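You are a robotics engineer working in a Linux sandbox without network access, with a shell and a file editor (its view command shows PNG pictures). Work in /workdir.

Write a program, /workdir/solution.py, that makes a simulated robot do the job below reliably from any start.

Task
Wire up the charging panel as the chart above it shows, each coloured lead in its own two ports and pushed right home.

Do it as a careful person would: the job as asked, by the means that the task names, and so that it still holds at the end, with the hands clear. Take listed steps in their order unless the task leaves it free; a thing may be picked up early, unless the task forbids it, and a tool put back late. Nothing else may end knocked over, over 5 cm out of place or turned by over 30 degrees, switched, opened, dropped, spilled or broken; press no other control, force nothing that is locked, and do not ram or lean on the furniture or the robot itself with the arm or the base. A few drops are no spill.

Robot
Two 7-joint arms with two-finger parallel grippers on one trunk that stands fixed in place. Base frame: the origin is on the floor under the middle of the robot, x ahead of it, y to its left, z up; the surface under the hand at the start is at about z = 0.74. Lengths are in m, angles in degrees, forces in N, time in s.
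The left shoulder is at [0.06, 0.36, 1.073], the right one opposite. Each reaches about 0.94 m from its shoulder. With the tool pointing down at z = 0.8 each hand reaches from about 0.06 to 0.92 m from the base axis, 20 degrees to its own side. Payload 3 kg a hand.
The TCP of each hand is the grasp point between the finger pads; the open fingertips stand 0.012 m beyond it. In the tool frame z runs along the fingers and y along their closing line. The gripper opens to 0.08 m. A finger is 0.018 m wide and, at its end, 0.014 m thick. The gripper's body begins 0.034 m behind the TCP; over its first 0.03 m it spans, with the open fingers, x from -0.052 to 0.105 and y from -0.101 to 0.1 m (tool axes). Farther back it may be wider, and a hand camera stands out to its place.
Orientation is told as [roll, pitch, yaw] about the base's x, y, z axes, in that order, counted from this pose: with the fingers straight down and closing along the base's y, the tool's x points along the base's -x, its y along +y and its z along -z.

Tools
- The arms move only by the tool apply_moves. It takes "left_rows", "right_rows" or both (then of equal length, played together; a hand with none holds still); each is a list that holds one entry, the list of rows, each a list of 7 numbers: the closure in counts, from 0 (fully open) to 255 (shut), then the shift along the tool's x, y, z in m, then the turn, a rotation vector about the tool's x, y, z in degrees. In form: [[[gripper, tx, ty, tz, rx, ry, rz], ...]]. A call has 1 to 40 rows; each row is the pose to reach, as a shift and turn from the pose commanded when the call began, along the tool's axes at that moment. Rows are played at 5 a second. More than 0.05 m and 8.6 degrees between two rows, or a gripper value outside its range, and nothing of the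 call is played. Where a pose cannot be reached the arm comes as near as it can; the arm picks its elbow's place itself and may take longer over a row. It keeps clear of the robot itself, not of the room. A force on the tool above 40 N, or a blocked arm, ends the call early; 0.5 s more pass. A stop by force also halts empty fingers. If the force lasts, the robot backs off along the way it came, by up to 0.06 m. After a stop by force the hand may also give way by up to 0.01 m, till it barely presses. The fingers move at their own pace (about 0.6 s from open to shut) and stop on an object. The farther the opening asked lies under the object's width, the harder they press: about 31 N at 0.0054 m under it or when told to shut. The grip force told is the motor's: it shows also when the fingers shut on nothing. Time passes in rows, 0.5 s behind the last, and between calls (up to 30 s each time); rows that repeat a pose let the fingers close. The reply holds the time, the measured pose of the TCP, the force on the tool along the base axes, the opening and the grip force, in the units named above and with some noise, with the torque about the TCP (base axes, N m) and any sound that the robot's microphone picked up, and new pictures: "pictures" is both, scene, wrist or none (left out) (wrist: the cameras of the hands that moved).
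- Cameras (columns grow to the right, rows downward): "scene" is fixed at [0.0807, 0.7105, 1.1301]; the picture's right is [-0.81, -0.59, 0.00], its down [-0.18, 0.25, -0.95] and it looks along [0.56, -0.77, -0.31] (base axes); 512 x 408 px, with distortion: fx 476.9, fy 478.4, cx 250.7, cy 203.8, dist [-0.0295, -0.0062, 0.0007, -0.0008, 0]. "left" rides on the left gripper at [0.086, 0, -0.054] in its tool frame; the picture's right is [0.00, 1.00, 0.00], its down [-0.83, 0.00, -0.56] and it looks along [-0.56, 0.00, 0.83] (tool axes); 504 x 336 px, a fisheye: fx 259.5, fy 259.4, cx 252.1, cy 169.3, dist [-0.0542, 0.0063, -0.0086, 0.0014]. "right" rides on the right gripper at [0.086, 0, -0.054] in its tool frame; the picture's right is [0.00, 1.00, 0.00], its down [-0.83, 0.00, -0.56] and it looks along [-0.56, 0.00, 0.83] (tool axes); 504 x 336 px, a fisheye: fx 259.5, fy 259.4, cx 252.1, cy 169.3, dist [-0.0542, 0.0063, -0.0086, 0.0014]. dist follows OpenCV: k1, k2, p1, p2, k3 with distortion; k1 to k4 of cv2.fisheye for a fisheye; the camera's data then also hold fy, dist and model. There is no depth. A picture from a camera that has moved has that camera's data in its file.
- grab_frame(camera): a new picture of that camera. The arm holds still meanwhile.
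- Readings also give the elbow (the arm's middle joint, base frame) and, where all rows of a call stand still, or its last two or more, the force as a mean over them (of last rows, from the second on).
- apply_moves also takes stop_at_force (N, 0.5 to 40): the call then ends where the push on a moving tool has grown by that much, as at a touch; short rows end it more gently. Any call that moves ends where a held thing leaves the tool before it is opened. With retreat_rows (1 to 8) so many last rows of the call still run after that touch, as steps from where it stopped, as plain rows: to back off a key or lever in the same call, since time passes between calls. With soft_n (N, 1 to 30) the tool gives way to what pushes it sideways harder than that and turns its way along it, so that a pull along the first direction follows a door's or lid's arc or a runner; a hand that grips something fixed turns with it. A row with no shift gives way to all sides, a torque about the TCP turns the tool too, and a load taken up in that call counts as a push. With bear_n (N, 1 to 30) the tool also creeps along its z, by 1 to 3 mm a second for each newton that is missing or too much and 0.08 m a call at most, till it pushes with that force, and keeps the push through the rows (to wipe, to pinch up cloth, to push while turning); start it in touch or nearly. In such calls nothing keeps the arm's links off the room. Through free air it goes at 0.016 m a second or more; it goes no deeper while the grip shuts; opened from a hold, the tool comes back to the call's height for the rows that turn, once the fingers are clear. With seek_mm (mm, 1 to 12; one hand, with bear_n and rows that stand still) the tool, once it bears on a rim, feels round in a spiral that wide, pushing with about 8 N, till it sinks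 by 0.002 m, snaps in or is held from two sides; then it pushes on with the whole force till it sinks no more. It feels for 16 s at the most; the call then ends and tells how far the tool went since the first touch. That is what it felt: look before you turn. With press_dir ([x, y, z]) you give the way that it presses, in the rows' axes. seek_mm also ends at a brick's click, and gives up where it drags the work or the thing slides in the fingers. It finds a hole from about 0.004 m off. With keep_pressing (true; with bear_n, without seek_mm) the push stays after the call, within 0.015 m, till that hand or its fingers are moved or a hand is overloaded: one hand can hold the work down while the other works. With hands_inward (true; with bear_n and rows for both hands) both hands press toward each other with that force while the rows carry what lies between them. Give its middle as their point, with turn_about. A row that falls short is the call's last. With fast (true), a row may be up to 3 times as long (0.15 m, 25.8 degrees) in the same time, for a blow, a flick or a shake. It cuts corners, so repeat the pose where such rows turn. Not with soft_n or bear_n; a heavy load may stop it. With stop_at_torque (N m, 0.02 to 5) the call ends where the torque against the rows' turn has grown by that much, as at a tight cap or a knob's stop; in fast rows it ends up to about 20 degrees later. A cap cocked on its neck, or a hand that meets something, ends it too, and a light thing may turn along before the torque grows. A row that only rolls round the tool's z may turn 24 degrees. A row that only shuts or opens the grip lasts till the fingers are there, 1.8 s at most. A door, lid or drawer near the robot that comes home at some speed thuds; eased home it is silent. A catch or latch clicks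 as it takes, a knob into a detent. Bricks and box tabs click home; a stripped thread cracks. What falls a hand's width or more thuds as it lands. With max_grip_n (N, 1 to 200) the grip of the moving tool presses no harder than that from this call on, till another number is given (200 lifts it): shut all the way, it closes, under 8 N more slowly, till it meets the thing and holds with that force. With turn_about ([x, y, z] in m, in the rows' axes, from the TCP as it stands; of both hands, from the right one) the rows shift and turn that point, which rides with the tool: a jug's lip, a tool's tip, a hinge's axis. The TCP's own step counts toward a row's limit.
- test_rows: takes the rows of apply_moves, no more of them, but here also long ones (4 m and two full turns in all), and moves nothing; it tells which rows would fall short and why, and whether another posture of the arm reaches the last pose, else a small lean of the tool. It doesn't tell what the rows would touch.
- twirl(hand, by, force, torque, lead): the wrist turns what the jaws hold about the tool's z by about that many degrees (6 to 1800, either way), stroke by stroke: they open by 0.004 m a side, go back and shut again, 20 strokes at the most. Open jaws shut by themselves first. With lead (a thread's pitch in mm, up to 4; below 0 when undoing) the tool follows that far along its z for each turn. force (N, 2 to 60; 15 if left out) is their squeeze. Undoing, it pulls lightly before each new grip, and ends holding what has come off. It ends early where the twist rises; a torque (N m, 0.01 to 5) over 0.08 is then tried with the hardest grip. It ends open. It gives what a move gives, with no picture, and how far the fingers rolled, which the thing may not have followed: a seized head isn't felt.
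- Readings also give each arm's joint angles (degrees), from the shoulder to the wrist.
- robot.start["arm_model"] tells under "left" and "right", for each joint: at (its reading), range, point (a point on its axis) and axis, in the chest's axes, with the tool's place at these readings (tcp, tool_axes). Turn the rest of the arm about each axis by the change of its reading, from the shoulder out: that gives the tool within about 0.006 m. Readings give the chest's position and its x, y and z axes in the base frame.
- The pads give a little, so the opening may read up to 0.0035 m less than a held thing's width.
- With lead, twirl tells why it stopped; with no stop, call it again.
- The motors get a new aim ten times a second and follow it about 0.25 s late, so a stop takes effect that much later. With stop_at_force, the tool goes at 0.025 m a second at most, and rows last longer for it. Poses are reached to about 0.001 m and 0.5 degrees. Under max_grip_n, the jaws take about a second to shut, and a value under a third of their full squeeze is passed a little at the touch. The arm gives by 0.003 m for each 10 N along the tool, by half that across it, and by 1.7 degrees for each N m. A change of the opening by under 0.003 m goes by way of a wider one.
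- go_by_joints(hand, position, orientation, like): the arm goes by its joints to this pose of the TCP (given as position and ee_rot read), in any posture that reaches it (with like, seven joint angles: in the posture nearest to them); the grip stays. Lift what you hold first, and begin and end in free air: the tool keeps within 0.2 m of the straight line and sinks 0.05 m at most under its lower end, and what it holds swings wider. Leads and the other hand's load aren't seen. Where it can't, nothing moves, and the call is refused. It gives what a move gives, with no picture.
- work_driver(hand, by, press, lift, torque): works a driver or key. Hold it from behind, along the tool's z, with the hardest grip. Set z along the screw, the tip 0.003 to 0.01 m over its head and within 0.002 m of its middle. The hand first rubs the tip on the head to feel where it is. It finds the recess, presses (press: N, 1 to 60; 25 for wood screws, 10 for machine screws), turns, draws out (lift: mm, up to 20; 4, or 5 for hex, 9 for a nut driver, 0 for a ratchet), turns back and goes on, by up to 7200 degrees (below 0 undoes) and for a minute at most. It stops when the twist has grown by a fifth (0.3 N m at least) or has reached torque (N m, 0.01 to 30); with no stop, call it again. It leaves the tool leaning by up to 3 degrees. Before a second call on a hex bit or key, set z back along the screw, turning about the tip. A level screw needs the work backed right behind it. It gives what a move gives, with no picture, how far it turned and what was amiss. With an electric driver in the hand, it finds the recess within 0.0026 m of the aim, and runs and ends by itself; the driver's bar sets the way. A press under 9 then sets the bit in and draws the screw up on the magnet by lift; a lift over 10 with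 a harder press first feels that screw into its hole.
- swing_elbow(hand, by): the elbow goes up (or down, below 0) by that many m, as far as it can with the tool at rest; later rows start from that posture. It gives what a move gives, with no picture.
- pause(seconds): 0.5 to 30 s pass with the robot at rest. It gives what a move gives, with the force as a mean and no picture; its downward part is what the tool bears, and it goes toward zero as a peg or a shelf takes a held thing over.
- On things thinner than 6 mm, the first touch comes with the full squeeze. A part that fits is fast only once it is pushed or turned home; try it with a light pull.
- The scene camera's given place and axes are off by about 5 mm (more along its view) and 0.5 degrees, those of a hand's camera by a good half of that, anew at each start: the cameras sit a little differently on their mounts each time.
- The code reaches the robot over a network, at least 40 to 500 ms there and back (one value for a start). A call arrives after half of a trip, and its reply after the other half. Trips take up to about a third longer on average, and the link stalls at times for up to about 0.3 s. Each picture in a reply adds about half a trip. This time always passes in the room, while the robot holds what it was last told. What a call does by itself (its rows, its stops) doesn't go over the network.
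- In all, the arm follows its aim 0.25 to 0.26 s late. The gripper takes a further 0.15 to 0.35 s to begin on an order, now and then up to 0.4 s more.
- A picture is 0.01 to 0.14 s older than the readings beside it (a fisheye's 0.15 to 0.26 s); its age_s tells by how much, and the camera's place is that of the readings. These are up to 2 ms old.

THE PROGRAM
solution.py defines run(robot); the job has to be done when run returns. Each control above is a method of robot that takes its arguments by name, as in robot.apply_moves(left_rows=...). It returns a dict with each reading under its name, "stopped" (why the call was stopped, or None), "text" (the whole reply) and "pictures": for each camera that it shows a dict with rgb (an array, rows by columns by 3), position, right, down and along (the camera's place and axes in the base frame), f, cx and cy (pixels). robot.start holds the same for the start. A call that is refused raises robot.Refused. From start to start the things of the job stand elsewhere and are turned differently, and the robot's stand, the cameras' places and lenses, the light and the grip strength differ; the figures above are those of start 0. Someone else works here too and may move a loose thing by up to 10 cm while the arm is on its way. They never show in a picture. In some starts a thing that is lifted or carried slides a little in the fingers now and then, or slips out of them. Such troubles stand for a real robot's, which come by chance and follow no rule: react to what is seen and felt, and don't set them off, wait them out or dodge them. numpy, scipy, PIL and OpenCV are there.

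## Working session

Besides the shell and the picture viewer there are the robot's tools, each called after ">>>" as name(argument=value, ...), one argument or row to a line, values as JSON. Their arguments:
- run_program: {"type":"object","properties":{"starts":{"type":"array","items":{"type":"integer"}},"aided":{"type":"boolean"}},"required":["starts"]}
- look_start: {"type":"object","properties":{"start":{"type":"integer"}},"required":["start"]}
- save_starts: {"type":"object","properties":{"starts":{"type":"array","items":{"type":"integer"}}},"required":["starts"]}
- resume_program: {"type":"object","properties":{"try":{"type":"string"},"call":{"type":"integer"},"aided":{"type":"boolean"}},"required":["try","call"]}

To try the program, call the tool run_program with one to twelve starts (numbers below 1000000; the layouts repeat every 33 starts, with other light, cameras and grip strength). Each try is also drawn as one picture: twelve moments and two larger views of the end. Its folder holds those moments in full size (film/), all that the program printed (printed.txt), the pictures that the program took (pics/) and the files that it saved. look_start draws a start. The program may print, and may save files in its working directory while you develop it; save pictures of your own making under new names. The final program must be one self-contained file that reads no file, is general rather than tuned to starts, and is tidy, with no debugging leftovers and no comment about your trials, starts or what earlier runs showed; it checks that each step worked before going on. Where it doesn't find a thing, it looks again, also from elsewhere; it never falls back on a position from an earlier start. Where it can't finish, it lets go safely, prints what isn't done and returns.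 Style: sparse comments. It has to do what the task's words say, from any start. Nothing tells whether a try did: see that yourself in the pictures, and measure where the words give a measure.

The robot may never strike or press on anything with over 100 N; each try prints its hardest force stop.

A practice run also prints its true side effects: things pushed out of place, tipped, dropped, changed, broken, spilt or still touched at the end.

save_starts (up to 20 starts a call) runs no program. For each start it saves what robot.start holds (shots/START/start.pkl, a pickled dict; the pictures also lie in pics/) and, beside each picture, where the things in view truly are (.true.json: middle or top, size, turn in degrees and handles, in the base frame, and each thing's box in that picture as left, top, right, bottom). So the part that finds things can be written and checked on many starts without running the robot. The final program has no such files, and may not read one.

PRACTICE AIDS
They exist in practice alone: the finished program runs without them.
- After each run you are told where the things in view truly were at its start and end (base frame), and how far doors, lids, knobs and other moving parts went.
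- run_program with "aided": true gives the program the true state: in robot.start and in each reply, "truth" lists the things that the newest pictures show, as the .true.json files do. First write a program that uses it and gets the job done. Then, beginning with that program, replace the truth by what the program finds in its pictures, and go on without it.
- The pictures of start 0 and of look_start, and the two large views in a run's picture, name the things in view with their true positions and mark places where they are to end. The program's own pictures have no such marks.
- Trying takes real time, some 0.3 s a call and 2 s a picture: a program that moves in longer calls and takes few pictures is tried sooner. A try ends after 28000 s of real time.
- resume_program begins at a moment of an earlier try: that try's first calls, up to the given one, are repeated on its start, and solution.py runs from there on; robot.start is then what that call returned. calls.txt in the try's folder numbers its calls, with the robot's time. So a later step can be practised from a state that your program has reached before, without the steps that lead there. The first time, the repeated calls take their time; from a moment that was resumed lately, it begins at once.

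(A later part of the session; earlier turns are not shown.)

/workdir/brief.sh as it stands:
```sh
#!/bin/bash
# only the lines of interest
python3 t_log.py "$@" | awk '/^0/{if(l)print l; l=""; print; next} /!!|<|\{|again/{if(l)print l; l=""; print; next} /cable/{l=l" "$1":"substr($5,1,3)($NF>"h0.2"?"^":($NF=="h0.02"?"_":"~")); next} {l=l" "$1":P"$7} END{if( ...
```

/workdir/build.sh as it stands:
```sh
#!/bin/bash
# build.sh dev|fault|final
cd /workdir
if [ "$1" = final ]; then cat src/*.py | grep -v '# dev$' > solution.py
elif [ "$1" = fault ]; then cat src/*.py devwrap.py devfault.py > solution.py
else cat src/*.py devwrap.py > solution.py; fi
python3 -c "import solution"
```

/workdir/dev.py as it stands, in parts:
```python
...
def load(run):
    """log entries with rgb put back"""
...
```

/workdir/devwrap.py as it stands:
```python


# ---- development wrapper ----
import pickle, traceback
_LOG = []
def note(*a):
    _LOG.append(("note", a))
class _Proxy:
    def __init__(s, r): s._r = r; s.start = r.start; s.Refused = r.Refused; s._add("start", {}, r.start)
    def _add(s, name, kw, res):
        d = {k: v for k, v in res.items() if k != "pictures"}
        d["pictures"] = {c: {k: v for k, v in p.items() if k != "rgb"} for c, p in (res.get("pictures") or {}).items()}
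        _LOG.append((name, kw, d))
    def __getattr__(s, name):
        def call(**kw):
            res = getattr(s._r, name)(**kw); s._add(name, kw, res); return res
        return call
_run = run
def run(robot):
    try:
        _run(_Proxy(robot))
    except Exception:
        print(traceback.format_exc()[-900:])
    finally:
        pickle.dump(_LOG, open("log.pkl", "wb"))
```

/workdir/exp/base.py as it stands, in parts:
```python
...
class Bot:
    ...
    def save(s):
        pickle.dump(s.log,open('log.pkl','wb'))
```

>>> run_program(
  starts=[1,9,29,30,7,13,18,26],
  aided=true,
)

```text
start 1: the program ran to its end; ended at 844 s after 343 calls; force stops 0; side effects: none; picture: runs/017_start1/film.png
truly, at the start (base frame, m): red patch lead middle [0.588, -0.021, 0.743]; red banana plug middle [0.7, -0.027, 0.747], turned 67.0 degrees; red banana plug middle [0.664, -0.099, 0.747], turned 65.0 degrees; yellow patch lead middle [0.564, 0.206, 0.743]; yellow banana plug middle [0.682, 0.323, 0.747], turned 107.0 degrees; yellow banana plug middle [0.727, 0.174, 0.747], turned 107.0 degrees; blue patch lead middle [0.648, 0.056, 0.743]; blue banana plug middle [0.749, 0.099, 0.747], turned 90.0 degrees; blue banana plug middle [0.752, 0.019, 0.747], turned 94.0 degrees; black patch lead middle [0.58, -0.183, 0.743]; black banana plug middle [0.732, -0.118, 0.747], turned 85.0 degrees; black banana plug middle [0.718, -0.273, 0.747], turned 85.0 degrees; wet cell middle [0.6, -0.452, 0.792], turned -94.0 degrees; wet cell middle [0.705, -0.452, 0.792], turned -88.0 degrees
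truly, at the end (base frame, m): red patch lead middle [0.691, 0.2, 0.778]; red banana plug middle [0.793, 0.254, 0.786], turned 90.0 degrees; red banana plug middle [0.793, 0.145, 0.786], turned 90.0 degrees; yellow patch lead middle [0.679, 0.135, 0.76]; yellow banana plug middle [0.793, 0.312, 0.786], turned 90.0 degrees; yellow banana plug middle [0.793, -0.043, 0.786], turned 89.0 degrees; blue patch lead middle [0.691, -0.155, 0.777]; blue banana plug middle [0.793, -0.101, 0.786], turned 90.0 degrees; blue banana plug middle [0.793, -0.208, 0.786], turned 90.0 degrees; black patch lead middle [0.679, -0.09, 0.759]; black banana plug middle [0.793, 0.087, 0.786], turned 90.0 degrees; black banana plug middle [0.793, -0.266, 0.786], turned 90.0 degrees; bulb middle [0.56, 0.6, 0.773], turned 90.0 degrees; wet cell middle [0.6, -0.537, 0.792], turned -87.0 degrees; blue cell carrier middle [0.695, -0.772, 0.812], turned -90.0 degrees; lamp globe middle [0.725, 0.575, 0.774], turned 90.0 degrees
All four leads are in their ports and pushed home.

start 9: the program ran to its end; ended at 1090 s after 454 calls; force stops 0; side effects: none; picture: runs/017_start9/film.png
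truly, at the start (base frame, m): red patch lead middle [0.579, -0.173, 0.743]; red banana plug middle [0.689, -0.159, 0.747], turned 76.0 degrees; red banana plug middle [0.669, -0.237, 0.747], turned 76.0 degrees; yellow patch lead middle [0.576, 0.04, 0.744]; yellow banana plug middle [0.692, 0.157, 0.747], turned 108.0 degrees; yellow banana plug middle [0.74, 0.008, 0.747], turned 106.0 degrees; blue patch lead middle [0.622, -0.06, 0.744]; blue banana plug middle [0.729, -0.035, 0.748], turned 81.0 degrees; blue banana plug middle [0.719, -0.115, 0.747], turned 83.0 degrees; black patch lead middle [0.488, -0.278, 0.743]; black banana plug middle [0.653, -0.289, 0.747], turned 58.0 degrees; black banana plug middle [0.57, -0.421, 0.747], turned 58.0 degrees; swivel hook middle [0.555, 0.345, 0.767], turned -90.0 degrees; wire guard middle [0.66, 0.34, 0.783], turned 90.0 degrees; wet cell middle [0.6, -0.603, 0.792], turned -94.0 degrees; bulb middle [0.56, 0.45, 0.773], turned 90.0 degrees
truly, at the end (base frame, m): red patch lead middle [0.692, 0.051, 0.779]; red banana plug middle [0.793, -0.005, 0.786], turned -90.0 degrees; red banana plug middle [0.793, 0.103, 0.786], turned -90.0 degrees; yellow patch lead middle [0.7, -0.019, 0.771]; yellow banana plug middle [0.793, 0.161, 0.786], turned -90.0 degrees; yellow banana plug middle [0.793, -0.193, 0.786], turned -90.0 degrees; blue patch lead middle [0.693, -0.306, 0.77]; blue banana plug middle [0.793, -0.252, 0.786], turned 90.0 degrees; blue banana plug middle [0.793, -0.358, 0.786], turned 90.0 degrees; black patch lead middle [0.679, -0.239, 0.763]; black banana plug middle [0.793, -0.063, 0.786], turned 90.0 degrees; black banana plug middle [0.793, -0.416, 0.786], turned 90.0 degrees; wet cell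 middle [0.6, -0.687, 0.792], turned -87.0 degrees; wet cell middle [0.6, -0.603, 0.792], turned -94.0 degrees; dry cell middle [0.59, 0.74, 0.765], turned -65.0 degrees; wet cell middle [0.705, -0.687, 0.792], turned 86.0 degrees
All four leads are in their ports and pushed home.

start 29: the program ran to its end; ended at 1173 s after 470 calls; force stops 0; side effects: none; picture: runs/017_start29/film.png
truly, at the start (base frame, m): red patch lead middle [0.552, -0.052, 0.745]; red banana plug middle [0.661, -0.06, 0.748], turned 64.0 degrees; red banana plug middle [0.63, -0.131, 0.747], turned 66.0 degrees; yellow patch lead middle [0.524, 0.095, 0.744]; yellow banana plug middle [0.671, 0.188, 0.747], turned 96.0 degrees; yellow banana plug middle [0.669, 0.031, 0.747], turned 95.0 degrees; blue patch lead middle [0.576, 0.022, 0.743]; blue banana plug middle [0.673, 0.076, 0.747], turned 98.0 degrees; blue banana plug middle [0.683, -0.004, 0.747], turned 97.0 degrees; black patch lead middle [0.528, -0.325, 0.743]; black banana plug middle [0.661, -0.225, 0.747], turned 99.0 degrees; black banana plug middle [0.684, -0.379, 0.747], turned 99.0 degrees; wet cell middle [0.55, -0.503, 0.792], turned -94.0 degrees; wet cell middle [0.655, -0.502, 0.792], turned -88.0 degrees; wire guard middle [0.61, 0.44, 0.783], turned 90.0 degrees; swivel hook middle [0.505, 0.445, 0.767], turned -90.0 degrees
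truly, at the end (base frame, m): red patch lead middle [0.643, 0.149, 0.773]; red banana plug middle [0.743, 0.204, 0.786], turned 90.0 degrees; red banana plug middle [0.743, 0.094, 0.786], turned 90.0 degrees; yellow patch lead middle [0.63, 0.086, 0.759]; yellow banana plug middle [0.743, 0.261, 0.786], turned 90.0 degrees; yellow banana plug middle [0.743, -0.093, 0.786], turned 90.0 degrees; blue patch lead middle [0.642, -0.205, 0.775]; blue banana plug middle [0.743, -0.151, 0.786], turned 90.0 degrees; blue banana plug middle [0.743, -0.258, 0.786], turned 90.0 degrees; black patch lead middle [0.629, -0.14, 0.76]; black banana plug middle [0.743, 0.037, 0.786], turned 90.0 degrees; black banana plug middle [0.743, -0.316, 0.786], turned 90.0 degrees; wet cell middle [0.55, -0.587, 0.792], turned -87.0 degrees; wet cell middle [0.655, -0.587, 0.792], turned 86.0 degrees; bulb middle [0.51, 0.55, 0.773], turned 90.0 degrees; lamp handle middle [0.68, 0.76, 0.794], turned -78.0 degrees
All four leads are in their ports and pushed home.

start 30: the program ran to its end; ended at 887 s after 361 calls; force stops 0; side effects: none; picture: runs/017_start30/film.png
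truly, at the start (base frame, m): red patch lead middle [0.502, 0.044, 0.743]; red banana plug middle [0.576, 0.124, 0.747], turned 116.0 degrees; red banana plug middle [0.614, 0.053, 0.747], turned 113.0 degrees; yellow patch lead middle [0.549, 0.352, 0.743]; yellow banana plug middle [0.697, 0.427, 0.747], turned 89.0 degrees; yellow banana plug middle [0.693, 0.271, 0.747], turned 89.0 degrees; blue patch lead middle [0.575, 0.113, 0.743]; blue banana plug middle [0.656, 0.165, 0.747], turned 115.0 degrees; blue banana plug middle [0.69, 0.092, 0.747], turned 115.0 degrees; black patch lead middle [0.528, -0.017, 0.744]; black banana plug middle [0.695, -0.027, 0.747], turned 58.0 degrees; black banana plug middle [0.611, -0.159, 0.747], turned 57.0 degrees; wet cell middle [0.55, -0.402, 0.792], turned -94.0 degrees; wet cell middle [0.655, -0.402, 0.792], turned -88.0 degrees; swivel hook middle [0.505, 0.545, 0.767], turned -90.0 degrees; wire guard middle [0.61, 0.54, 0.783], turned 90.0 degrees
truly, at the end (base frame, m): red patch lead middle [0.642, 0.249, 0.774]; red banana plug middle [0.743, 0.304, 0.786], turned 90.0 degrees; red banana plug middle [0.743, 0.195, 0.786], turned 90.0 degrees; yellow patch lead middle [0.63, 0.184, 0.76]; yellow banana plug middle [0.743, 0.362, 0.786], turned 90.0 degrees; yellow banana plug middle [0.743, 0.007, 0.786], turned 90.0 degrees; blue patch lead middle [0.648, -0.083, 0.771]; blue banana plug middle [0.743, -0.051, 0.786], turned 90.0 degrees; blue banana plug middle [0.743, -0.158, 0.786], turned 90.0 degrees; black patch lead middle [0.629, -0.041, 0.76]; black banana plug middle [0.743, 0.137, 0.786], turned 91.0 degrees; black banana plug middle [0.743, -0.216, 0.786], turned 90.0 degrees; bulb middle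 [0.51, 0.65, 0.773], turned 90.0 degrees; lamp globe middle [0.675, 0.625, 0.774], turned 90.0 degrees; blue cell carrier middle [0.645, -0.722, 0.812], turned -90.0 degrees; wire guard middle [0.61, 0.54, 0.783], turned 90.0 degrees
All four leads are in their ports and pushed home.

start 7: the program ran to its end; ended at 799 s after 325 calls; force stops 0; side effects: none; picture: runs/017_start7/film.png
truly, at the start (base frame, m): red patch lead middle [0.574, -0.039, 0.743]; red banana plug middle [0.656, 0.035, 0.747], turned 111.0 degrees; red banana plug middle [0.684, -0.04, 0.747], turned 111.0 degrees; yellow patch lead middle [0.456, 0.147, 0.743]; yellow banana plug middle [0.579, 0.259, 0.747], turned 104.0 degrees; yellow banana plug middle [0.617, 0.107, 0.748], turned 104.0 degrees; blue patch lead middle [0.599, 0.116, 0.743]; blue banana plug middle [0.701, 0.157, 0.747], turned 90.0 degrees; blue banana plug middle [0.702, 0.077, 0.747], turned 90.0 degrees; black patch lead middle [0.495, -0.097, 0.744]; black banana plug middle [0.658, -0.118, 0.748], turned 54.0 degrees; black banana plug middle [0.569, -0.247, 0.747], turned 54.0 degrees; wet cell middle [0.55, -0.403, 0.792], turned -94.0 degrees
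truly, at the end (base frame, m): red patch lead middle [0.644, 0.244, 0.772]; red banana plug middle [0.743, 0.304, 0.786], turned 90.0 degrees; yellow patch lead middle [0.63, 0.185, 0.76]; yellow banana plug middle [0.743, 0.361, 0.786], turned 90.0 degrees; yellow banana plug middle [0.743, 0.006, 0.786], turned 90.0 degrees; blue patch lead middle [0.642, -0.107, 0.772]; blue banana plug middle [0.743, -0.051, 0.786], turned 90.0 degrees; blue banana plug middle [0.743, -0.158, 0.786], turned 90.0 degrees; black patch lead middle [0.63, -0.04, 0.759]; black banana plug middle [0.743, 0.137, 0.786], turned 90.0 degrees; black banana plug middle [0.743, -0.216, 0.786], turned 90.0 degrees; bulb middle [0.51, 0.65, 0.773], turned 90.0 degrees; lamp globe middle [0.675, 0.625, 0.774], turned 90.0 degrees; blue cell carrier middle [0.645, -0.723, 0.812], turned -90.0 degrees; wire guard middle [0.61, 0.54, 0.783], turned 90.0 degrees; swivel hook middle [0.505, 0.545, 0.767], turned -90.0 degrees
All four leads are in their ports and pushed home.

start 13: the program ran to its end; ended at 690 s after 302 calls; force stops 0; side effects: none; picture: runs/017_start13/film.png
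truly, at the start (base frame, m): red patch lead middle [0.578, -0.01, 0.743]; red banana plug middle [0.689, -0.008, 0.747], turned 70.0 degrees; red banana plug middle [0.661, -0.083, 0.747], turned 69.0 degrees; yellow patch lead middle [0.514, 0.235, 0.743]; yellow banana plug middle [0.66, 0.315, 0.747], turned 91.0 degrees; yellow banana plug middle [0.661, 0.159, 0.747], turned 91.0 degrees; blue patch lead middle [0.568, 0.037, 0.745]; blue banana plug middle [0.645, 0.114, 0.747], turned 116.0 degrees; blue banana plug middle [0.68, 0.043, 0.748], turned 111.0 degrees; black patch lead middle [0.534, -0.138, 0.743]; black banana plug middle [0.698, -0.16, 0.747], turned 54.0 degrees; black banana plug middle [0.607, -0.286, 0.747], turned 54.0 degrees; wet cell middle [0.655, -0.452, 0.792], turned -88.0 degrees; wet cell middle [0.55, -0.453, 0.792], turned -94.0 degrees; wire guard middle [0.61, 0.49, 0.783], turned 90.0 degrees; swivel hook middle [0.505, 0.495, 0.767], turned -90.0 degrees
truly, at the end (base frame, m): red patch lead middle [0.642, 0.2, 0.777]; red banana plug middle [0.743, 0.253, 0.786], turned 90.0 degrees; red banana plug middle [0.743, 0.145, 0.786], turned 90.0 degrees; yellow patch lead middle [0.63, 0.134, 0.76]; yellow banana plug middle [0.743, 0.312, 0.786], turned 90.0 degrees; yellow banana plug middle [0.743, -0.044, 0.786], turned 90.0 degrees; blue patch lead middle [0.643, -0.155, 0.77]; blue banana plug middle [0.743, -0.101, 0.786], turned 90.0 degrees; blue banana plug middle [0.743, -0.208, 0.786], turned 90.0 degrees; black patch lead middle [0.629, -0.091, 0.76]; black banana plug middle [0.743, 0.086, 0.786], turned 90.0 degrees; black banana plug middle [0.743, -0.266, 0.786], turned 90.0 degrees; bulb middle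 [0.51, 0.6, 0.773], turned 90.0 degrees; wet cell middle [0.55, -0.537, 0.792], turned -87.0 degrees; lamp globe middle [0.675, 0.575, 0.774], turned 90.0 degrees; blue cell carrier middle [0.645, -0.773, 0.812], turned -90.0 degrees
All four leads are in their ports and pushed home.

start 18: the program ran to its end; ended at 898 s after 377 calls; force stops 0; side effects: none; picture: runs/017_start18/film.png
truly, at the start (base frame, m): red patch lead middle [0.568, -0.17, 0.743]; red banana plug middle [0.658, -0.106, 0.747], turned 104.0 degrees; red banana plug middle [0.678, -0.183, 0.747], turned 104.0 degrees; yellow patch lead middle [0.449, 0.025, 0.743]; yellow banana plug middle [0.575, 0.133, 0.747], turned 102.0 degrees; yellow banana plug middle [0.608, -0.02, 0.747], turned 102.0 degrees; blue patch lead middle [0.587, -0.006, 0.743]; blue banana plug middle [0.694, 0.025, 0.747], turned 85.0 degrees; blue banana plug middle [0.686, -0.055, 0.747], turned 85.0 degrees; black patch lead middle [0.548, -0.363, 0.743]; black banana plug middle [0.692, -0.282, 0.747], turned 91.0 degrees; black banana plug middle [0.695, -0.438, 0.747], turned 91.0 degrees; wet cell middle [0.55, -0.552, 0.792], turned -94.0 degrees; wet cell middle [0.655, -0.552, 0.792], turned -88.0 degrees; wire guard middle [0.61, 0.39, 0.783], turned 90.0 degrees; wet cell middle [0.76, -0.552, 0.792], turned 94.0 degrees
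truly, at the end (base frame, m): red patch lead middle [0.641, 0.101, 0.778]; red banana plug middle [0.743, 0.154, 0.786], turned 90.0 degrees; red banana plug middle [0.743, 0.045, 0.786], turned 90.0 degrees; yellow patch lead middle [0.63, 0.034, 0.759]; yellow banana plug middle [0.743, 0.212, 0.786], turned 90.0 degrees; yellow banana plug middle [0.743, -0.143, 0.786], turned 90.0 degrees; blue patch lead middle [0.641, -0.255, 0.776]; blue banana plug middle [0.743, -0.201, 0.786], turned 90.0 degrees; blue banana plug middle [0.743, -0.308, 0.786], turned 90.0 degrees; black patch lead middle [0.629, -0.191, 0.76]; black banana plug middle [0.743, -0.013, 0.786], turned 90.0 degrees; black banana plug middle [0.743, -0.366, 0.786], turned 90.0 degrees; wet cell middle [0.55, -0.637, 0.792], turned -87.0 degrees; wet cell middle [0.655, -0.637, 0.792], turned 86.0 degrees; wet cell middle [0.55, -0.552, 0.792], turned -94.0 degrees; dry cell middle [0.54, 0.79, 0.765], turned -65.0 degrees
All four leads are in their ports and pushed home.

start 26: the program ran to its end; ended at 818 s after 360 calls; force stops 0; side effects: none; picture: runs/017_start26/film.png
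truly, at the start (base frame, m): red patch lead middle [0.575, -0.013, 0.743]; red banana plug middle [0.674, 0.038, 0.747], turned 96.0 degrees; red banana plug middle [0.682, -0.042, 0.747], turned 96.0 degrees; yellow patch lead middle [0.589, 0.379, 0.743]; yellow banana plug middle [0.751, 0.412, 0.747], turned 74.0 degrees; yellow banana plug middle [0.707, 0.263, 0.747], turned 74.0 degrees; blue patch lead middle [0.614, 0.076, 0.743]; blue banana plug middle [0.679, 0.161, 0.747], turned 126.0 degrees; blue banana plug middle [0.726, 0.096, 0.747], turned 126.0 degrees; black patch lead middle [0.539, -0.146, 0.743]; black banana plug middle [0.692, -0.083, 0.747], turned 84.0 degrees; black banana plug middle [0.676, -0.238, 0.747], turned 84.0 degrees; wet cell middle [0.6, -0.403, 0.792], turned -94.0 degrees; wet cell middle [0.705, -0.402, 0.792], turned -88.0 degrees; wet cell middle [0.81, -0.402, 0.792], turned 94.0 degrees; swivel hook middle [0.555, 0.545, 0.767], turned -90.0 degrees
truly, at the end (base frame, m): red patch lead middle [0.693, 0.245, 0.775]; red banana plug middle [0.793, 0.303, 0.786], turned 90.0 degrees; red banana plug middle [0.792, 0.195, 0.786], turned 90.0 degrees; yellow patch lead middle [0.68, 0.185, 0.76]; yellow banana plug middle [0.793, 0.362, 0.786], turned 90.0 degrees; yellow banana plug middle [0.793, 0.006, 0.786], turned 90.0 degrees; blue patch lead middle [0.692, -0.098, 0.775]; blue banana plug middle [0.793, -0.052, 0.786], turned 90.0 degrees; blue banana plug middle [0.793, -0.159, 0.786], turned 90.0 degrees; black patch lead middle [0.679, -0.041, 0.759]; black banana plug middle [0.793, 0.136, 0.786], turned 90.0 degrees; black banana plug middle [0.793, -0.216, 0.786], turned 90.0 degrees; bulb middle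 [0.56, 0.65, 0.773], turned 90.0 degrees; swivel hook middle [0.555, 0.545, 0.767], turned -90.0 degrees; blue cell carrier middle [0.695, -0.723, 0.812], turned -90.0 degrees; lamp globe middle [0.725, 0.625, 0.774], turned 90.0 degrees
All four leads are in their ports and pushed home.
```

```bash
cd /workdir && ./brief.sh '017_*' | sed 's/!! dropped//; s/fit[0-9.]*([^)]*)//; s/ c[0-9]* t[0-9]*//' | grep -v 'DROP[^!]*$' | grep -E '^0|!!|again|<' | cut -c1-200; python3 - <<'E'
import pickle
L=[e for e in pickle.load(open('/workdir/runs/017_start7/log.pkl','rb')) if e[0]!='note' and e[2].get('pictures')]
for e in L[-2:]: print([(t['name'][:3],t['centre']) for t in e[2]['truth'] if 'red banana' in t['name']])
E
ls runs/017_start7/pics | tail -8; sed -i 's/01\[456\]/017/' /tmp/acc.py; python3 /tmp/acc.py | grep -E 'gripz|^\('
```

```text
017_start1 844s All four leads are in their ports and pushed home. 
017_start13 690s All four leads are in their ports and pushed home. 
017_start18 898s All four leads are in their ports and pushed home. 
017_start26 818s All four leads are in their ports and pushed home. 
017_start29 1173s All four leads are in their ports and pushed home. 
 #10 again 1 left [no 3.9]
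 #11 again 1 left [no 4.0]
017_start30 887s All four leads are in their ports and pushed home. 
017_start7 799s All four leads are in their ports and pushed home. 
017_start9 1090s All four leads are in their ports and pushed home. 
 #12 cable black r [0.41 0.04]->[ 0.23 -0.  ] h0.17 !! stopped in row 2 (right hand): the force on the tool changed by as much as was asked; the 
[('red', [0.743, 0.304, 0.786]), ('red', [0.743, 0.194, 0.786])]
[('red', [0.743, 0.304, 0.786]), ('red', [0.743, 0.194, 0.786])]
372_left.json
372_left.png
372_right.json
372_right.png
373_left.json
373_left.png
373_right.json
373_right.png
gripz0 60 mean [ 0.    0.   12.96] sd [0.   0.   0.35] z range [12.3  12.4  13.68 13.7 ]
gripz1 89 mean [ 0.   0.  15.6] sd [0.   0.   0.41] z range [15.   15.08 16.52 16.8 ]
```

```bash
cd /workdir && python3 -c "
from PIL import Image
a=[Image.open(f'runs/017_start7/pics/372_{h}.png') for h in ('left','right')]
m=Image.new('RGB',(1008,336)); m.paste(a[0],(0,0)); m.paste(a[1],(504,0)); m.resize((1512,504),Image.LANCZOS).save('v/m.png')"; grep -c DROP <(python3 t_log.py '017_*')
```

```text
36
```

View /workdir/v/m.png

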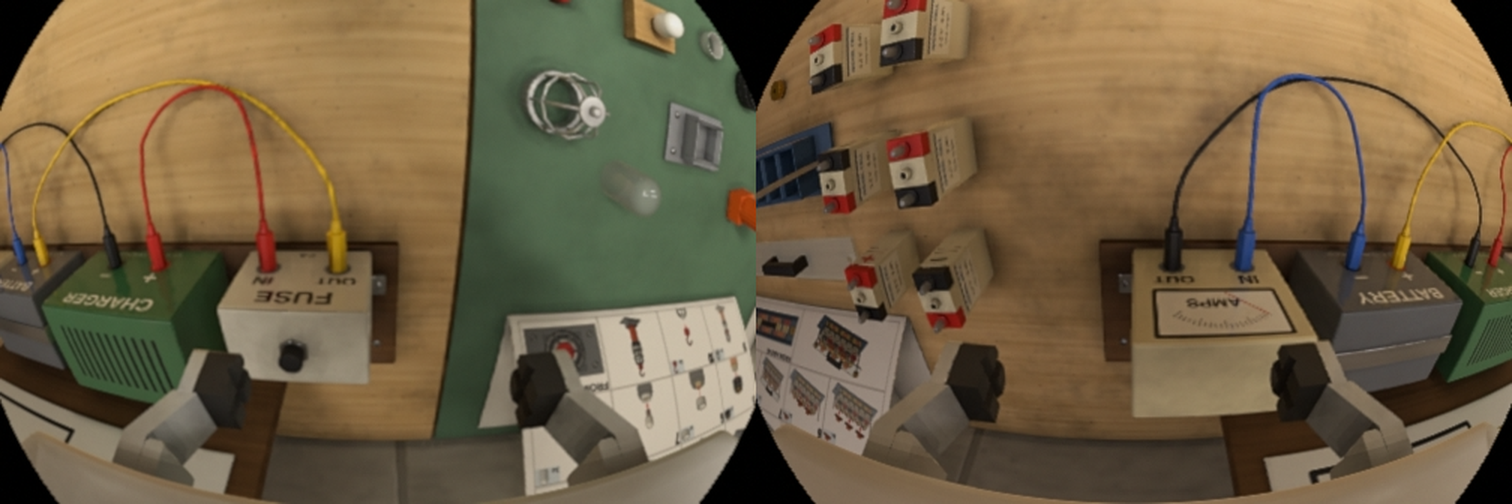

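```bash
cd /workdir && ./build.sh dev
```

```text
(no output)
```

>>> run_program(
  starts=[1037,2210,3391,4568,5743,6926,70104,81279,92458,103637,214812,325990],
)

```text
start 1037: the program ran to its end; ended at 714 s after 273 calls; force stops 0; side effects: none; picture: runs/018_start1037/film.png
truly, at the start (base frame, m): red patch lead middle [0.631, -0.148, 0.743]; red banana plug middle [0.736, -0.112, 0.747], turned 88.0 degrees; red banana plug middle [0.733, -0.192, 0.747], turned 88.0 degrees; yellow patch lead middle [0.571, 0.119, 0.743]; yellow banana plug middle [0.698, 0.226, 0.747], turned 102.0 degrees; yellow banana plug middle [0.73, 0.073, 0.747], turned 102.0 degrees; blue patch lead middle [0.606, -0.048, 0.743]; blue banana plug middle [0.688, 0.026, 0.747], turned 111.0 degrees; blue banana plug middle [0.717, -0.049, 0.747], turned 111.0 degrees; black patch lead middle [0.57, -0.368, 0.743]; black banana plug middle [0.704, -0.27, 0.747], turned 98.0 degrees; black banana plug middle [0.725, -0.425, 0.747], turned 98.0 degrees; wire guard middle [0.66, 0.39, 0.783], turned 90.0 degrees; swivel hook middle [0.555, 0.395, 0.767], turned -90.0 degrees; lamp globe middle [0.725, 0.475, 0.774], turned 90.0 degrees; bulb middle [0.56, 0.5, 0.773], turned 90.0 degrees
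truly, at the end (base frame, m): red patch lead middle [0.692, 0.099, 0.775]; red banana plug middle [0.793, 0.153, 0.786], turned 90.0 degrees; red banana plug middle [0.793, 0.044, 0.786], turned 90.0 degrees; yellow patch lead middle [0.679, 0.034, 0.76]; yellow banana plug middle [0.793, 0.211, 0.786], turned 90.0 degrees; yellow banana plug middle [0.793, -0.144, 0.786], turned 90.0 degrees; blue patch lead middle [0.691, -0.256, 0.777]; blue banana plug middle [0.793, -0.202, 0.786], turned 90.0 degrees; blue banana plug middle [0.793, -0.309, 0.786], turned 90.0 degrees; black patch lead middle [0.679, -0.191, 0.759]; black banana plug middle [0.793, -0.014, 0.786], turned 90.0 degrees; black banana plug middle [0.793, -0.367, 0.786], turned 90.0 degrees; wet cell middle [0.6, -0.637, 0.792], turned -87.0 degrees; wet cell middle [0.6, -0.553, 0.792], turned -94.0 degrees; dry cell middle [0.59, 0.79, 0.765], turned -65.0 degrees; wet cell middle [0.705, -0.637, 0.792], turned 86.0 degrees
All four leads are in their ports and pushed home.

start 2210: the program ran to its end; ended at 673 s after 251 calls; force stops 0; side effects: none; picture: runs/018_start2210/film.png
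truly, at the start (base frame, m): red patch lead middle [0.561, -0.078, 0.743]; red banana plug middle [0.686, -0.067, 0.747], turned 83.0 degrees; red banana plug middle [0.633, -0.148, 0.747], turned 72.0 degrees; yellow patch lead middle [0.569, 0.165, 0.743]; yellow banana plug middle [0.683, 0.285, 0.747], turned 108.0 degrees; yellow banana plug middle [0.732, 0.137, 0.747], turned 108.0 degrees; blue patch lead middle [0.59, 0.004, 0.743]; blue banana plug middle [0.68, 0.068, 0.747], turned 105.0 degrees; blue banana plug middle [0.701, -0.01, 0.747], turned 105.0 degrees; black patch lead middle [0.56, -0.209, 0.743]; black banana plug middle [0.725, -0.229, 0.747], turned 55.0 degrees; black banana plug middle [0.634, -0.357, 0.747], turned 54.0 degrees; wire guard middle [0.66, 0.44, 0.783], turned 90.0 degrees; swivel hook middle [0.555, 0.445, 0.767], turned -90.0 degrees
truly, at the end (base frame, m): red patch lead middle [0.691, 0.15, 0.776]; red banana plug middle [0.793, 0.203, 0.786], turned 90.0 degrees; red banana plug middle [0.792, 0.095, 0.786], turned 89.0 degrees; yellow patch lead middle [0.679, 0.084, 0.76]; yellow banana plug middle [0.793, 0.261, 0.786], turned 90.0 degrees; yellow banana plug middle [0.793, -0.093, 0.786], turned 90.0 degrees; blue patch lead middle [0.691, -0.206, 0.775]; blue banana plug middle [0.792, -0.152, 0.786], turned 90.0 degrees; blue banana plug middle [0.793, -0.258, 0.786], turned 90.0 degrees; black patch lead middle [0.679, -0.14, 0.759]; black banana plug middle [0.793, 0.037, 0.786], turned 90.0 degrees; black banana plug middle [0.793, -0.316, 0.786], turned 90.0 degrees; wet cell middle [0.6, -0.587, 0.792], turned -87.0 degrees; bulb middle [0.56, 0.55, 0.773], turned 90.0 degrees; wet cell middle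 [0.6, -0.503, 0.792], turned -94.0 degrees; wet cell middle [0.705, -0.587, 0.792], turned 86.0 degrees
All four leads are in their ports and pushed home.

start 3391: the program ran to its end; ended at 686 s after 266 calls; force stops 0; side effects: none; picture: runs/018_start3391/film.png
truly, at the start (base frame, m): red patch lead middle [0.593, -0.149, 0.743]; red banana plug middle [0.692, -0.1, 0.747], turned 95.0 degrees; red banana plug middle [0.699, -0.18, 0.747], turned 95.0 degrees; yellow patch lead middle [0.51, 0.108, 0.743]; yellow banana plug middle [0.675, 0.127, 0.747], turned 68.0 degrees; yellow banana plug middle [0.617, -0.018, 0.747], turned 68.0 degrees; blue patch lead middle [0.584, -0.031, 0.743]; blue banana plug middle [0.685, 0.016, 0.747], turned 94.0 degrees; blue banana plug middle [0.69, -0.064, 0.747], turned 94.0 degrees; black patch lead middle [0.443, -0.305, 0.743]; black banana plug middle [0.585, -0.22, 0.747], turned 93.0 degrees; black banana plug middle [0.593, -0.375, 0.747], turned 93.0 degrees; wire guard middle [0.61, 0.39, 0.783], turned 90.0 degrees; swivel hook middle [0.505, 0.395, 0.767], turned -90.0 degrees
truly, at the end (base frame, m): red patch lead middle [0.641, 0.1, 0.778]; red banana plug middle [0.743, 0.153, 0.786], turned 90.0 degrees; red banana plug middle [0.743, 0.045, 0.786], turned 90.0 degrees; yellow patch lead middle [0.63, 0.035, 0.76]; yellow banana plug middle [0.743, 0.211, 0.786], turned 90.0 degrees; yellow banana plug middle [0.743, -0.143, 0.786], turned 89.0 degrees; blue patch lead middle [0.642, -0.257, 0.774]; blue banana plug middle [0.743, -0.201, 0.786], turned 90.0 degrees; blue banana plug middle [0.743, -0.308, 0.786], turned 90.0 degrees; black patch lead middle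 [0.629, -0.19, 0.76]; black banana plug middle [0.743, -0.013, 0.786], turned 90.0 degrees; black banana plug middle [0.743, -0.366, 0.786], turned 90.0 degrees; wet cell middle [0.55, -0.637, 0.792], turned -87.0 degrees; wet cell middle [0.655, -0.637, 0.792], turned 86.0 degrees; wet cell middle [0.55, -0.553, 0.792], turned -94.0 degrees; lamp handle middle [0.68, 0.71, 0.794], turned -78.0 degrees
All four leads are in their ports and pushed home.

start 4568: the program ran to its end; ended at 669 s after 266 calls; force stops 0; side effects: none; picture: runs/018_start4568/film.png
truly, at the start (base frame, m): red patch lead middle [0.631, -0.148, 0.743]; red banana plug middle [0.736, -0.112, 0.747], turned 88.0 degrees; red banana plug middle [0.733, -0.192, 0.747], turned 88.0 degrees; yellow patch lead middle [0.571, 0.119, 0.743]; yellow banana plug middle [0.698, 0.226, 0.747], turned 102.0 degrees; yellow banana plug middle [0.73, 0.073, 0.747], turned 102.0 degrees; blue patch lead middle [0.606, -0.048, 0.743]; blue banana plug middle [0.688, 0.026, 0.747], turned 111.0 degrees; blue banana plug middle [0.717, -0.049, 0.747], turned 111.0 degrees; black patch lead middle [0.57, -0.368, 0.743]; black banana plug middle [0.704, -0.27, 0.747], turned 98.0 degrees; black banana plug middle [0.725, -0.425, 0.747], turned 98.0 degrees
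truly, at the end (base frame, m): red patch lead middle [0.692, 0.099, 0.777]; red banana plug middle [0.793, 0.153, 0.786], turned 90.0 degrees; red banana plug middle [0.793, 0.044, 0.786], turned 90.0 degrees; yellow patch lead middle [0.679, 0.035, 0.76]; yellow banana plug middle [0.793, 0.211, 0.786], turned 90.0 degrees; yellow banana plug middle [0.793, -0.143, 0.786], turned 89.0 degrees; blue patch lead middle [0.692, -0.256, 0.776]; blue banana plug middle [0.793, -0.202, 0.786], turned 90.0 degrees; blue banana plug middle [0.793, -0.308, 0.786], turned 90.0 degrees; black patch lead middle [0.68, -0.191, 0.759]; black banana plug middle [0.793, -0.013, 0.786], turned 90.0 degrees; black banana plug middle [0.793, -0.367, 0.786], turned 90.0 degrees; wet cell middle [0.6, -0.637, 0.792], turned -87.0 degrees; wet cell middle [0.6, -0.553, 0.792], turned -94.0 degrees; dry cell middle [0.59, 0.79, 0.765], turned -65.0 degrees; wet cell middle [0.705, -0.637, 0.792], turned 86.0 degrees
All four leads are in their ports and pushed home.

start 5743: the program ran to its end; ended at 630 s after 246 calls; force stops 0; side effects: none; picture: runs/018_start5743/film.png
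truly, at the start (base frame, m): red patch lead middle [0.588, -0.021, 0.743]; red banana plug middle [0.7, -0.027, 0.747], turned 67.0 degrees; red banana plug middle [0.664, -0.099, 0.747], turned 65.0 degrees; yellow patch lead middle [0.564, 0.206, 0.743]; yellow banana plug middle [0.682, 0.323, 0.747], turned 107.0 degrees; yellow banana plug middle [0.727, 0.174, 0.747], turned 107.0 degrees; blue patch lead middle [0.648, 0.056, 0.743]; blue banana plug middle [0.749, 0.099, 0.747], turned 90.0 degrees; blue banana plug middle [0.752, 0.019, 0.747], turned 94.0 degrees; black patch lead middle [0.58, -0.183, 0.743]; black banana plug middle [0.732, -0.118, 0.747], turned 85.0 degrees; black banana plug middle [0.718, -0.273, 0.747], turned 85.0 degrees; wet cell middle [0.6, -0.452, 0.792], turned -94.0 degrees; wet cell middle [0.705, -0.452, 0.792], turned -88.0 degrees; wet cell middle [0.6, -0.537, 0.792], turned -87.0 degrees; wet cell middle [0.705, -0.537, 0.792], turned 86.0 degrees
truly, at the end (base frame, m): red patch lead middle [0.691, 0.2, 0.777]; red banana plug middle [0.793, 0.254, 0.786], turned 90.0 degrees; red banana plug middle [0.793, 0.145, 0.786], turned 89.0 degrees; yellow patch lead middle [0.68, 0.135, 0.761]; yellow banana plug middle [0.793, 0.312, 0.786], turned 90.0 degrees; yellow banana plug middle [0.793, -0.043, 0.786], turned 90.0 degrees; blue patch lead middle [0.691, -0.155, 0.776]; blue banana plug middle [0.792, -0.101, 0.786], turned 89.0 degrees; blue banana plug middle [0.793, -0.208, 0.786], turned 90.0 degrees; black patch lead middle [0.679, -0.091, 0.76]; black banana plug middle [0.793, 0.087, 0.786], turned 91.0 degrees; black banana plug middle [0.793, -0.266, 0.786], turned 90.0 degrees; bulb middle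 [0.56, 0.6, 0.773], turned 90.0 degrees; wet cell middle [0.6, -0.537, 0.792], turned -87.0 degrees; blue cell carrier middle [0.695, -0.772, 0.812], turned -90.0 degrees; lamp globe middle [0.725, 0.575, 0.774], turned 90.0 degrees
All four leads are in their ports and pushed home.

start 6926: the program ran to its end; ended at 801 s after 334 calls; force stops 0; side effects: none; picture: runs/018_start6926/film.png
truly, at the start (base frame, m): red patch lead middle [0.552, -0.052, 0.745]; red banana plug middle [0.661, -0.06, 0.748], turned 64.0 degrees; red banana plug middle [0.63, -0.131, 0.747], turned 66.0 degrees; yellow patch lead middle [0.524, 0.095, 0.744]; yellow banana plug middle [0.671, 0.188, 0.747], turned 96.0 degrees; yellow banana plug middle [0.669, 0.031, 0.747], turned 95.0 degrees; blue patch lead middle [0.576, 0.022, 0.743]; blue banana plug middle [0.673, 0.076, 0.747], turned 98.0 degrees; blue banana plug middle [0.683, -0.004, 0.747], turned 97.0 degrees; black patch lead middle [0.528, -0.325, 0.743]; black banana plug middle [0.661, -0.225, 0.747], turned 99.0 degrees; black banana plug middle [0.684, -0.379, 0.747], turned 99.0 degrees; wire guard middle [0.61, 0.44, 0.783], turned 90.0 degrees; swivel hook middle [0.505, 0.445, 0.767], turned -90.0 degrees; lamp globe middle [0.675, 0.525, 0.774], turned 90.0 degrees; bulb middle [0.51, 0.55, 0.773], turned 90.0 degrees
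truly, at the end (base frame, m): red patch lead middle [0.642, 0.15, 0.776]; red banana plug middle [0.743, 0.203, 0.786], turned 90.0 degrees; red banana plug middle [0.743, 0.095, 0.786], turned 90.0 degrees; yellow patch lead middle [0.63, 0.086, 0.759]; yellow banana plug middle [0.743, 0.261, 0.786], turned 90.0 degrees; yellow banana plug middle [0.743, -0.093, 0.786], turned 89.0 degrees; blue patch lead middle [0.642, -0.205, 0.773]; blue banana plug middle [0.743, -0.151, 0.786], turned 90.0 degrees; blue banana plug middle [0.743, -0.259, 0.786], turned 90.0 degrees; black patch lead middle [0.629, -0.141, 0.76]; black banana plug middle [0.743, 0.036, 0.786], turned 90.0 degrees; black banana plug middle [0.743, -0.316, 0.786], turned 90.0 degrees; wet cell middle [0.55, -0.587, 0.792], turned -87.0 degrees; bulb middle [0.51, 0.55, 0.773], turned 90.0 degrees; wet cell middle [0.655, -0.587, 0.792], turned 86.0 degrees; lamp handle middle [0.68, 0.76, 0.794], turned -78.0 degrees
All four leads are in their ports and pushed home.

start 70104: the program ran to its end; ended at 591 s after 245 calls; force stops 0; side effects: none; picture: runs/018_start70104/film.png
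truly, at the start (base frame, m): red patch lead middle [0.532, -0.002, 0.743]; red banana plug middle [0.643, -0.015, 0.747], turned 64.0 degrees; red banana plug middle [0.604, -0.084, 0.747], turned 61.0 degrees; yellow patch lead middle [0.509, 0.318, 0.743]; yellow banana plug middle [0.673, 0.295, 0.747], turned 54.0 degrees; yellow banana plug middle [0.582, 0.169, 0.747], turned 54.0 degrees; blue patch lead middle [0.57, 0.084, 0.743]; blue banana plug middle [0.675, 0.114, 0.747], turned 85.0 degrees; blue banana plug middle [0.67, 0.034, 0.747], turned 83.0 degrees; black patch lead middle [0.469, -0.266, 0.743]; black banana plug middle [0.587, -0.149, 0.747], turned 107.0 degrees; black banana plug middle [0.631, -0.299, 0.747], turned 107.0 degrees; wet cell middle [0.55, -0.453, 0.792], turned -94.0 degrees; wire guard middle [0.61, 0.49, 0.783], turned 90.0 degrees; swivel hook middle [0.505, 0.495, 0.767], turned -90.0 degrees
truly, at the end (base frame, m): red patch lead middle [0.641, 0.2, 0.777]; red banana plug middle [0.743, 0.254, 0.786], turned 90.0 degrees; red banana plug middle [0.743, 0.145, 0.786], turned 90.0 degrees; yellow patch lead middle [0.63, 0.134, 0.76]; yellow banana plug middle [0.743, 0.312, 0.786], turned 90.0 degrees; yellow banana plug middle [0.743, -0.044, 0.786], turned 90.0 degrees; blue patch lead middle [0.641, -0.155, 0.777]; blue banana plug middle [0.743, -0.101, 0.786], turned 90.0 degrees; blue banana plug middle [0.743, -0.209, 0.786], turned 90.0 degrees; black patch lead middle [0.629, -0.09, 0.76]; black banana plug middle [0.743, 0.087, 0.786], turned 90.0 degrees; black banana plug middle [0.743, -0.266, 0.786], turned 90.0 degrees; bulb middle [0.51, 0.6, 0.773], turned 90.0 degrees; wet cell middle [0.55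, -0.537, 0.792], turned -87.0 degrees; blue cell carrier middle [0.645, -0.773, 0.812], turned -90.0 degrees; lamp globe middle [0.675, 0.575, 0.774], turned 90.0 degrees
All four leads are in their ports and pushed home.

start 81279: the program ran to its end; ended at 542 s after 244 calls; force stops 0; side effects: none; picture: runs/018_start81279/film.png
truly, at the start (base frame, m): red patch lead middle [0.574, 0.032, 0.743]; red banana plug middle [0.681, 0.039, 0.747], turned 69.0 degrees; red banana plug middle [0.659, -0.044, 0.747], turned 70.0 degrees; yellow patch lead middle [0.514, 0.363, 0.743]; yellow banana plug middle [0.68, 0.36, 0.747], turned 61.0 degrees; yellow banana plug middle [0.605, 0.224, 0.747], turned 61.0 degrees; blue patch lead middle [0.544, 0.119, 0.745]; blue banana plug middle [0.644, 0.163, 0.747], turned 90.0 degrees; blue banana plug middle [0.65, 0.074, 0.747], turned 86.0 degrees; black patch lead middle [0.49, -0.218, 0.743]; black banana plug middle [0.605, -0.098, 0.747], turned 108.0 degrees; black banana plug middle [0.653, -0.246, 0.747], turned 108.0 degrees; wire guard middle [0.61, 0.54, 0.783], turned 90.0 degrees; wet cell middle [0.55, -0.402, 0.792], turned -94.0 degrees; swivel hook middle [0.505, 0.545, 0.767], turned -90.0 degrees; wet cell middle [0.655, -0.402, 0.792], turned -88.0 degrees
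truly, at the end (base frame, m): red patch lead middle [0.641, 0.25, 0.777]; red banana plug middle [0.743, 0.304, 0.786], turned 90.0 degrees; red banana plug middle [0.743, 0.195, 0.786], turned 90.0 degrees; yellow patch lead middle [0.63, 0.184, 0.76]; yellow banana plug middle [0.743, 0.362, 0.786], turned 90.0 degrees; yellow banana plug middle [0.743, 0.007, 0.786], turned 90.0 degrees; blue patch lead middle [0.642, -0.105, 0.774]; blue banana plug middle [0.743, -0.051, 0.786], turned 90.0 degrees; blue banana plug middle [0.743, -0.158, 0.786], turned 90.0 degrees; black patch lead middle [0.629, -0.04, 0.76]; black banana plug middle [0.743, 0.137, 0.786], turned 90.0 degrees; black banana plug middle [0.743, -0.216, 0.786], turned 90.0 degrees; bulb middle [0.51, 0.65, 0.773], turned 90.0 degrees; lamp globe middle [0.675, 0.625, 0.774], turned 90.0 degrees; blue cell carrier middle [0.645, -0.722, 0.812], turned -90.0 degrees; wire guard middle [0.61, 0.54, 0.783], turned 90.0 degrees
All four leads are in their ports and pushed home.

start 92458: the program ran to its end; ended at 679 s after 263 calls; force stops 0; side effects: none; picture: runs/018_start92458/film.png
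truly, at the start (base frame, m): red patch lead middle [0.593, -0.149, 0.743]; red banana plug middle [0.692, -0.1, 0.747], turned 95.0 degrees; red banana plug middle [0.699, -0.18, 0.747], turned 95.0 degrees; yellow patch lead middle [0.51, 0.108, 0.743]; yellow banana plug middle [0.675, 0.127, 0.747], turned 68.0 degrees; yellow banana plug middle [0.617, -0.018, 0.747], turned 68.0 degrees; blue patch lead middle [0.584, -0.031, 0.743]; blue banana plug middle [0.685, 0.016, 0.747], turned 94.0 degrees; blue banana plug middle [0.69, -0.064, 0.747], turned 94.0 degrees; black patch lead middle [0.443, -0.305, 0.743]; black banana plug middle [0.585, -0.22, 0.747], turned 93.0 degrees; black banana plug middle [0.593, -0.375, 0.747], turned 93.0 degrees; wire guard middle [0.61, 0.39, 0.783], turned 90.0 degrees; swivel hook middle [0.505, 0.395, 0.767], turned -90.0 degrees; wet cell middle [0.55, -0.553, 0.792], turned -94.0 degrees; wet cell middle [0.655, -0.552, 0.792], turned -88.0 degrees
truly, at the end (base frame, m): red patch lead middle [0.641, 0.099, 0.778]; red banana plug middle [0.743, 0.153, 0.786], turned 90.0 degrees; red banana plug middle [0.743, 0.044, 0.786], turned 90.0 degrees; yellow patch lead middle [0.63, 0.034, 0.76]; yellow banana plug middle [0.743, 0.211, 0.786], turned 90.0 degrees; yellow banana plug middle [0.743, -0.143, 0.786], turned 90.0 degrees; blue patch lead middle [0.642, -0.255, 0.773]; blue banana plug middle [0.743, -0.202, 0.786], turned 90.0 degrees; blue banana plug middle [0.743, -0.309, 0.786], turned 90.0 degrees; black patch lead middle [0.629, -0.191, 0.76]; black banana plug middle [0.743, -0.014, 0.786], turned 90.0 degrees; black banana plug middle [0.743, -0.366, 0.786], turned 90.0 degrees; wet cell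 middle [0.55, -0.637, 0.792], turned -87.0 degrees; wet cell middle [0.655, -0.637, 0.792], turned 86.0 degrees; wet cell middle [0.55, -0.553, 0.792], turned -94.0 degrees; lamp handle middle [0.68, 0.71, 0.794], turned -78.0 degrees
All four leads are in their ports and pushed home.

start 103637: the program ran to its end; ended at 583 s after 231 calls; force stops 0; side effects: none; picture: runs/018_start103637/film.png
truly, at the start (base frame, m): red patch lead middle [0.548, 0.036, 0.743]; red banana plug middle [0.653, 0.069, 0.747], turned 90.0 degrees; red banana plug middle [0.648, 0.011, 0.747], turned 97.0 degrees; yellow patch lead middle [0.587, 0.247, 0.743]; yellow banana plug middle [0.723, 0.342, 0.747], turned 97.0 degrees; yellow banana plug middle [0.741, 0.187, 0.747], turned 97.0 degrees; blue patch lead middle [0.651, 0.061, 0.743]; blue banana plug middle [0.753, 0.103, 0.747], turned 92.0 degrees; blue banana plug middle [0.755, 0.023, 0.747], turned 92.0 degrees; black patch lead middle [0.595, -0.102, 0.743]; black banana plug middle [0.749, -0.04, 0.747], turned 84.0 degrees; black banana plug middle [0.73, -0.195, 0.747], turned 83.0 degrees; wet cell middle [0.6, -0.453, 0.792], turned -94.0 degrees; wire guard middle [0.66, 0.49, 0.783], turned 90.0 degrees; swivel hook middle [0.555, 0.495, 0.767], turned -90.0 degrees; wet cell middle [0.705, -0.452, 0.792], turned -88.0 degrees
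truly, at the end (base frame, m): red patch lead middle [0.692, 0.199, 0.777]; red banana plug middle [0.793, 0.253, 0.786], turned 90.0 degrees; red banana plug middle [0.793, 0.145, 0.786], turned 89.0 degrees; yellow patch lead middle [0.68, 0.134, 0.761]; yellow banana plug middle [0.793, 0.311, 0.786], turned 90.0 degrees; yellow banana plug middle [0.793, -0.044, 0.786], turned 90.0 degrees; blue patch lead middle [0.691, -0.155, 0.778]; blue banana plug middle [0.793, -0.101, 0.786], turned 90.0 degrees; blue banana plug middle [0.793, -0.208, 0.786], turned 90.0 degrees; black patch lead middle [0.679, -0.091, 0.759]; black banana plug middle [0.793, 0.086, 0.786], turned 90.0 degrees; black banana plug middle [0.793, -0.266, 0.786], turned 90.0 degrees; bulb middle [0.56, 0.6, 0.773], turned 90.0 degrees; wet cell middle [0.6, -0.537, 0.792], turned -87.0 degrees; blue cell carrier middle [0.695, -0.773, 0.812], turned -90.0 degrees; lamp globe middle [0.725, 0.575, 0.774], turned 90.0 degrees
All four leads are in their ports and pushed home.

start 214812: the program ran to its end; ended at 747 s after 268 calls; force stops 0; side effects: none; picture: runs/018_start214812/film.png
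truly, at the start (base frame, m): red patch lead middle [0.508, -0.142, 0.743]; red banana plug middle [0.602, -0.083, 0.747], turned 101.0 degrees; red banana plug middle [0.617, -0.162, 0.747], turned 101.0 degrees; yellow patch lead middle [0.551, 0.092, 0.744]; yellow banana plug middle [0.695, 0.172, 0.747], turned 91.0 degrees; yellow banana plug middle [0.7, 0.016, 0.747], turned 90.0 degrees; blue patch lead middle [0.602, 0.022, 0.743]; blue banana plug middle [0.706, 0.061, 0.747], turned 89.0 degrees; blue banana plug middle [0.705, -0.019, 0.747], turned 89.0 degrees; black patch lead middle [0.53, -0.401, 0.743]; black banana plug middle [0.674, -0.318, 0.747], turned 92.0 degrees; black banana plug middle [0.678, -0.474, 0.747], turned 92.0 degrees; wire guard middle [0.61, 0.34, 0.783], turned 90.0 degrees; swivel hook middle [0.505, 0.345, 0.767], turned -90.0 degrees; wet cell middle [0.55, -0.602, 0.792], turned -94.0 degrees
truly, at the end (base frame, m): red patch lead middle [0.642, 0.05, 0.776]; red banana plug middle [0.743, 0.104, 0.786], turned 90.0 degrees; red banana plug middle [0.743, -0.005, 0.786], turned 90.0 degrees; yellow patch lead middle [0.63, -0.015, 0.76]; yellow banana plug middle [0.743, 0.162, 0.786], turned 90.0 degrees; yellow banana plug middle [0.743, -0.193, 0.786], turned 90.0 degrees; blue patch lead middle [0.641, -0.306, 0.777]; blue banana plug middle [0.743, -0.251, 0.786], turned 91.0 degrees; blue banana plug middle [0.743, -0.358, 0.786], turned 90.0 degrees; black patch lead middle [0.629, -0.24, 0.759]; black banana plug middle [0.743, -0.063, 0.786], turned 90.0 degrees; black banana plug middle [0.743, -0.416, 0.786], turned 90.0 degrees; wet cell middle [0.55, -0.687, 0.792], turned -87.0 degrees; wet cell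 middle [0.55, -0.602, 0.792], turned -94.0 degrees; wet cell middle [0.655, -0.687, 0.792], turned 86.0 degrees; dry cell middle [0.54, 0.74, 0.765], turned -65.0 degrees
All four leads are in their ports and pushed home.

start 325990: the program ran to its end; ended at 633 s after 244 calls; force stops 0; side effects: none; picture: runs/018_start325990/film.png
truly, at the start (base frame, m): red patch lead middle [0.616, -0.204, 0.743]; red banana plug middle [0.712, -0.148, 0.747], turned 99.0 degrees; red banana plug middle [0.724, -0.227, 0.747], turned 99.0 degrees; yellow patch lead middle [0.554, 0.128, 0.743]; yellow banana plug middle [0.707, 0.192, 0.747], turned 84.0 degrees; yellow banana plug middle [0.692, 0.037, 0.747], turned 84.0 degrees; blue patch lead middle [0.589, -0.041, 0.743]; blue banana plug middle [0.695, -0.008, 0.747], turned 86.0 degrees; blue banana plug middle [0.689, -0.088, 0.747], turned 86.0 degrees; black patch lead middle [0.59, -0.335, 0.743]; black banana plug middle [0.74, -0.265, 0.747], turned 87.0 degrees; black banana plug middle [0.731, -0.421, 0.747], turned 87.0 degrees; swivel hook middle [0.555, 0.345, 0.767], turned -90.0 degrees
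truly, at the end (base frame, m): red patch lead middle [0.692, 0.05, 0.775]; red banana plug middle [0.793, 0.104, 0.786], turned 90.0 degrees; red banana plug middle [0.793, -0.006, 0.786], turned 90.0 degrees; yellow patch lead middle [0.68, -0.015, 0.76]; yellow banana plug middle [0.793, 0.162, 0.786], turned 90.0 degrees; yellow banana plug middle [0.793, -0.193, 0.786], turned 90.0 degrees; blue patch lead middle [0.692, -0.305, 0.776]; blue banana plug middle [0.793, -0.252, 0.786], turned 90.0 degrees; blue banana plug middle [0.793, -0.358, 0.786], turned 90.0 degrees; black patch lead middle [0.679, -0.241, 0.76]; black banana plug middle [0.793, -0.063, 0.786], turned 90.0 degrees; black banana plug middle [0.793, -0.416, 0.786], turned 90.0 degrees; wet cell middle [0.6, -0.687, 0.792], turned -87.0 degrees; wet cell middle [0.6, -0.603, 0.792], turned -94.0 degrees; dry cell middle [0.59, 0.74, 0.765], turned -65.0 degrees; wet cell middle [0.705, -0.687, 0.792], turned 86.0 degrees
All four leads are in their ports and pushed home.
```

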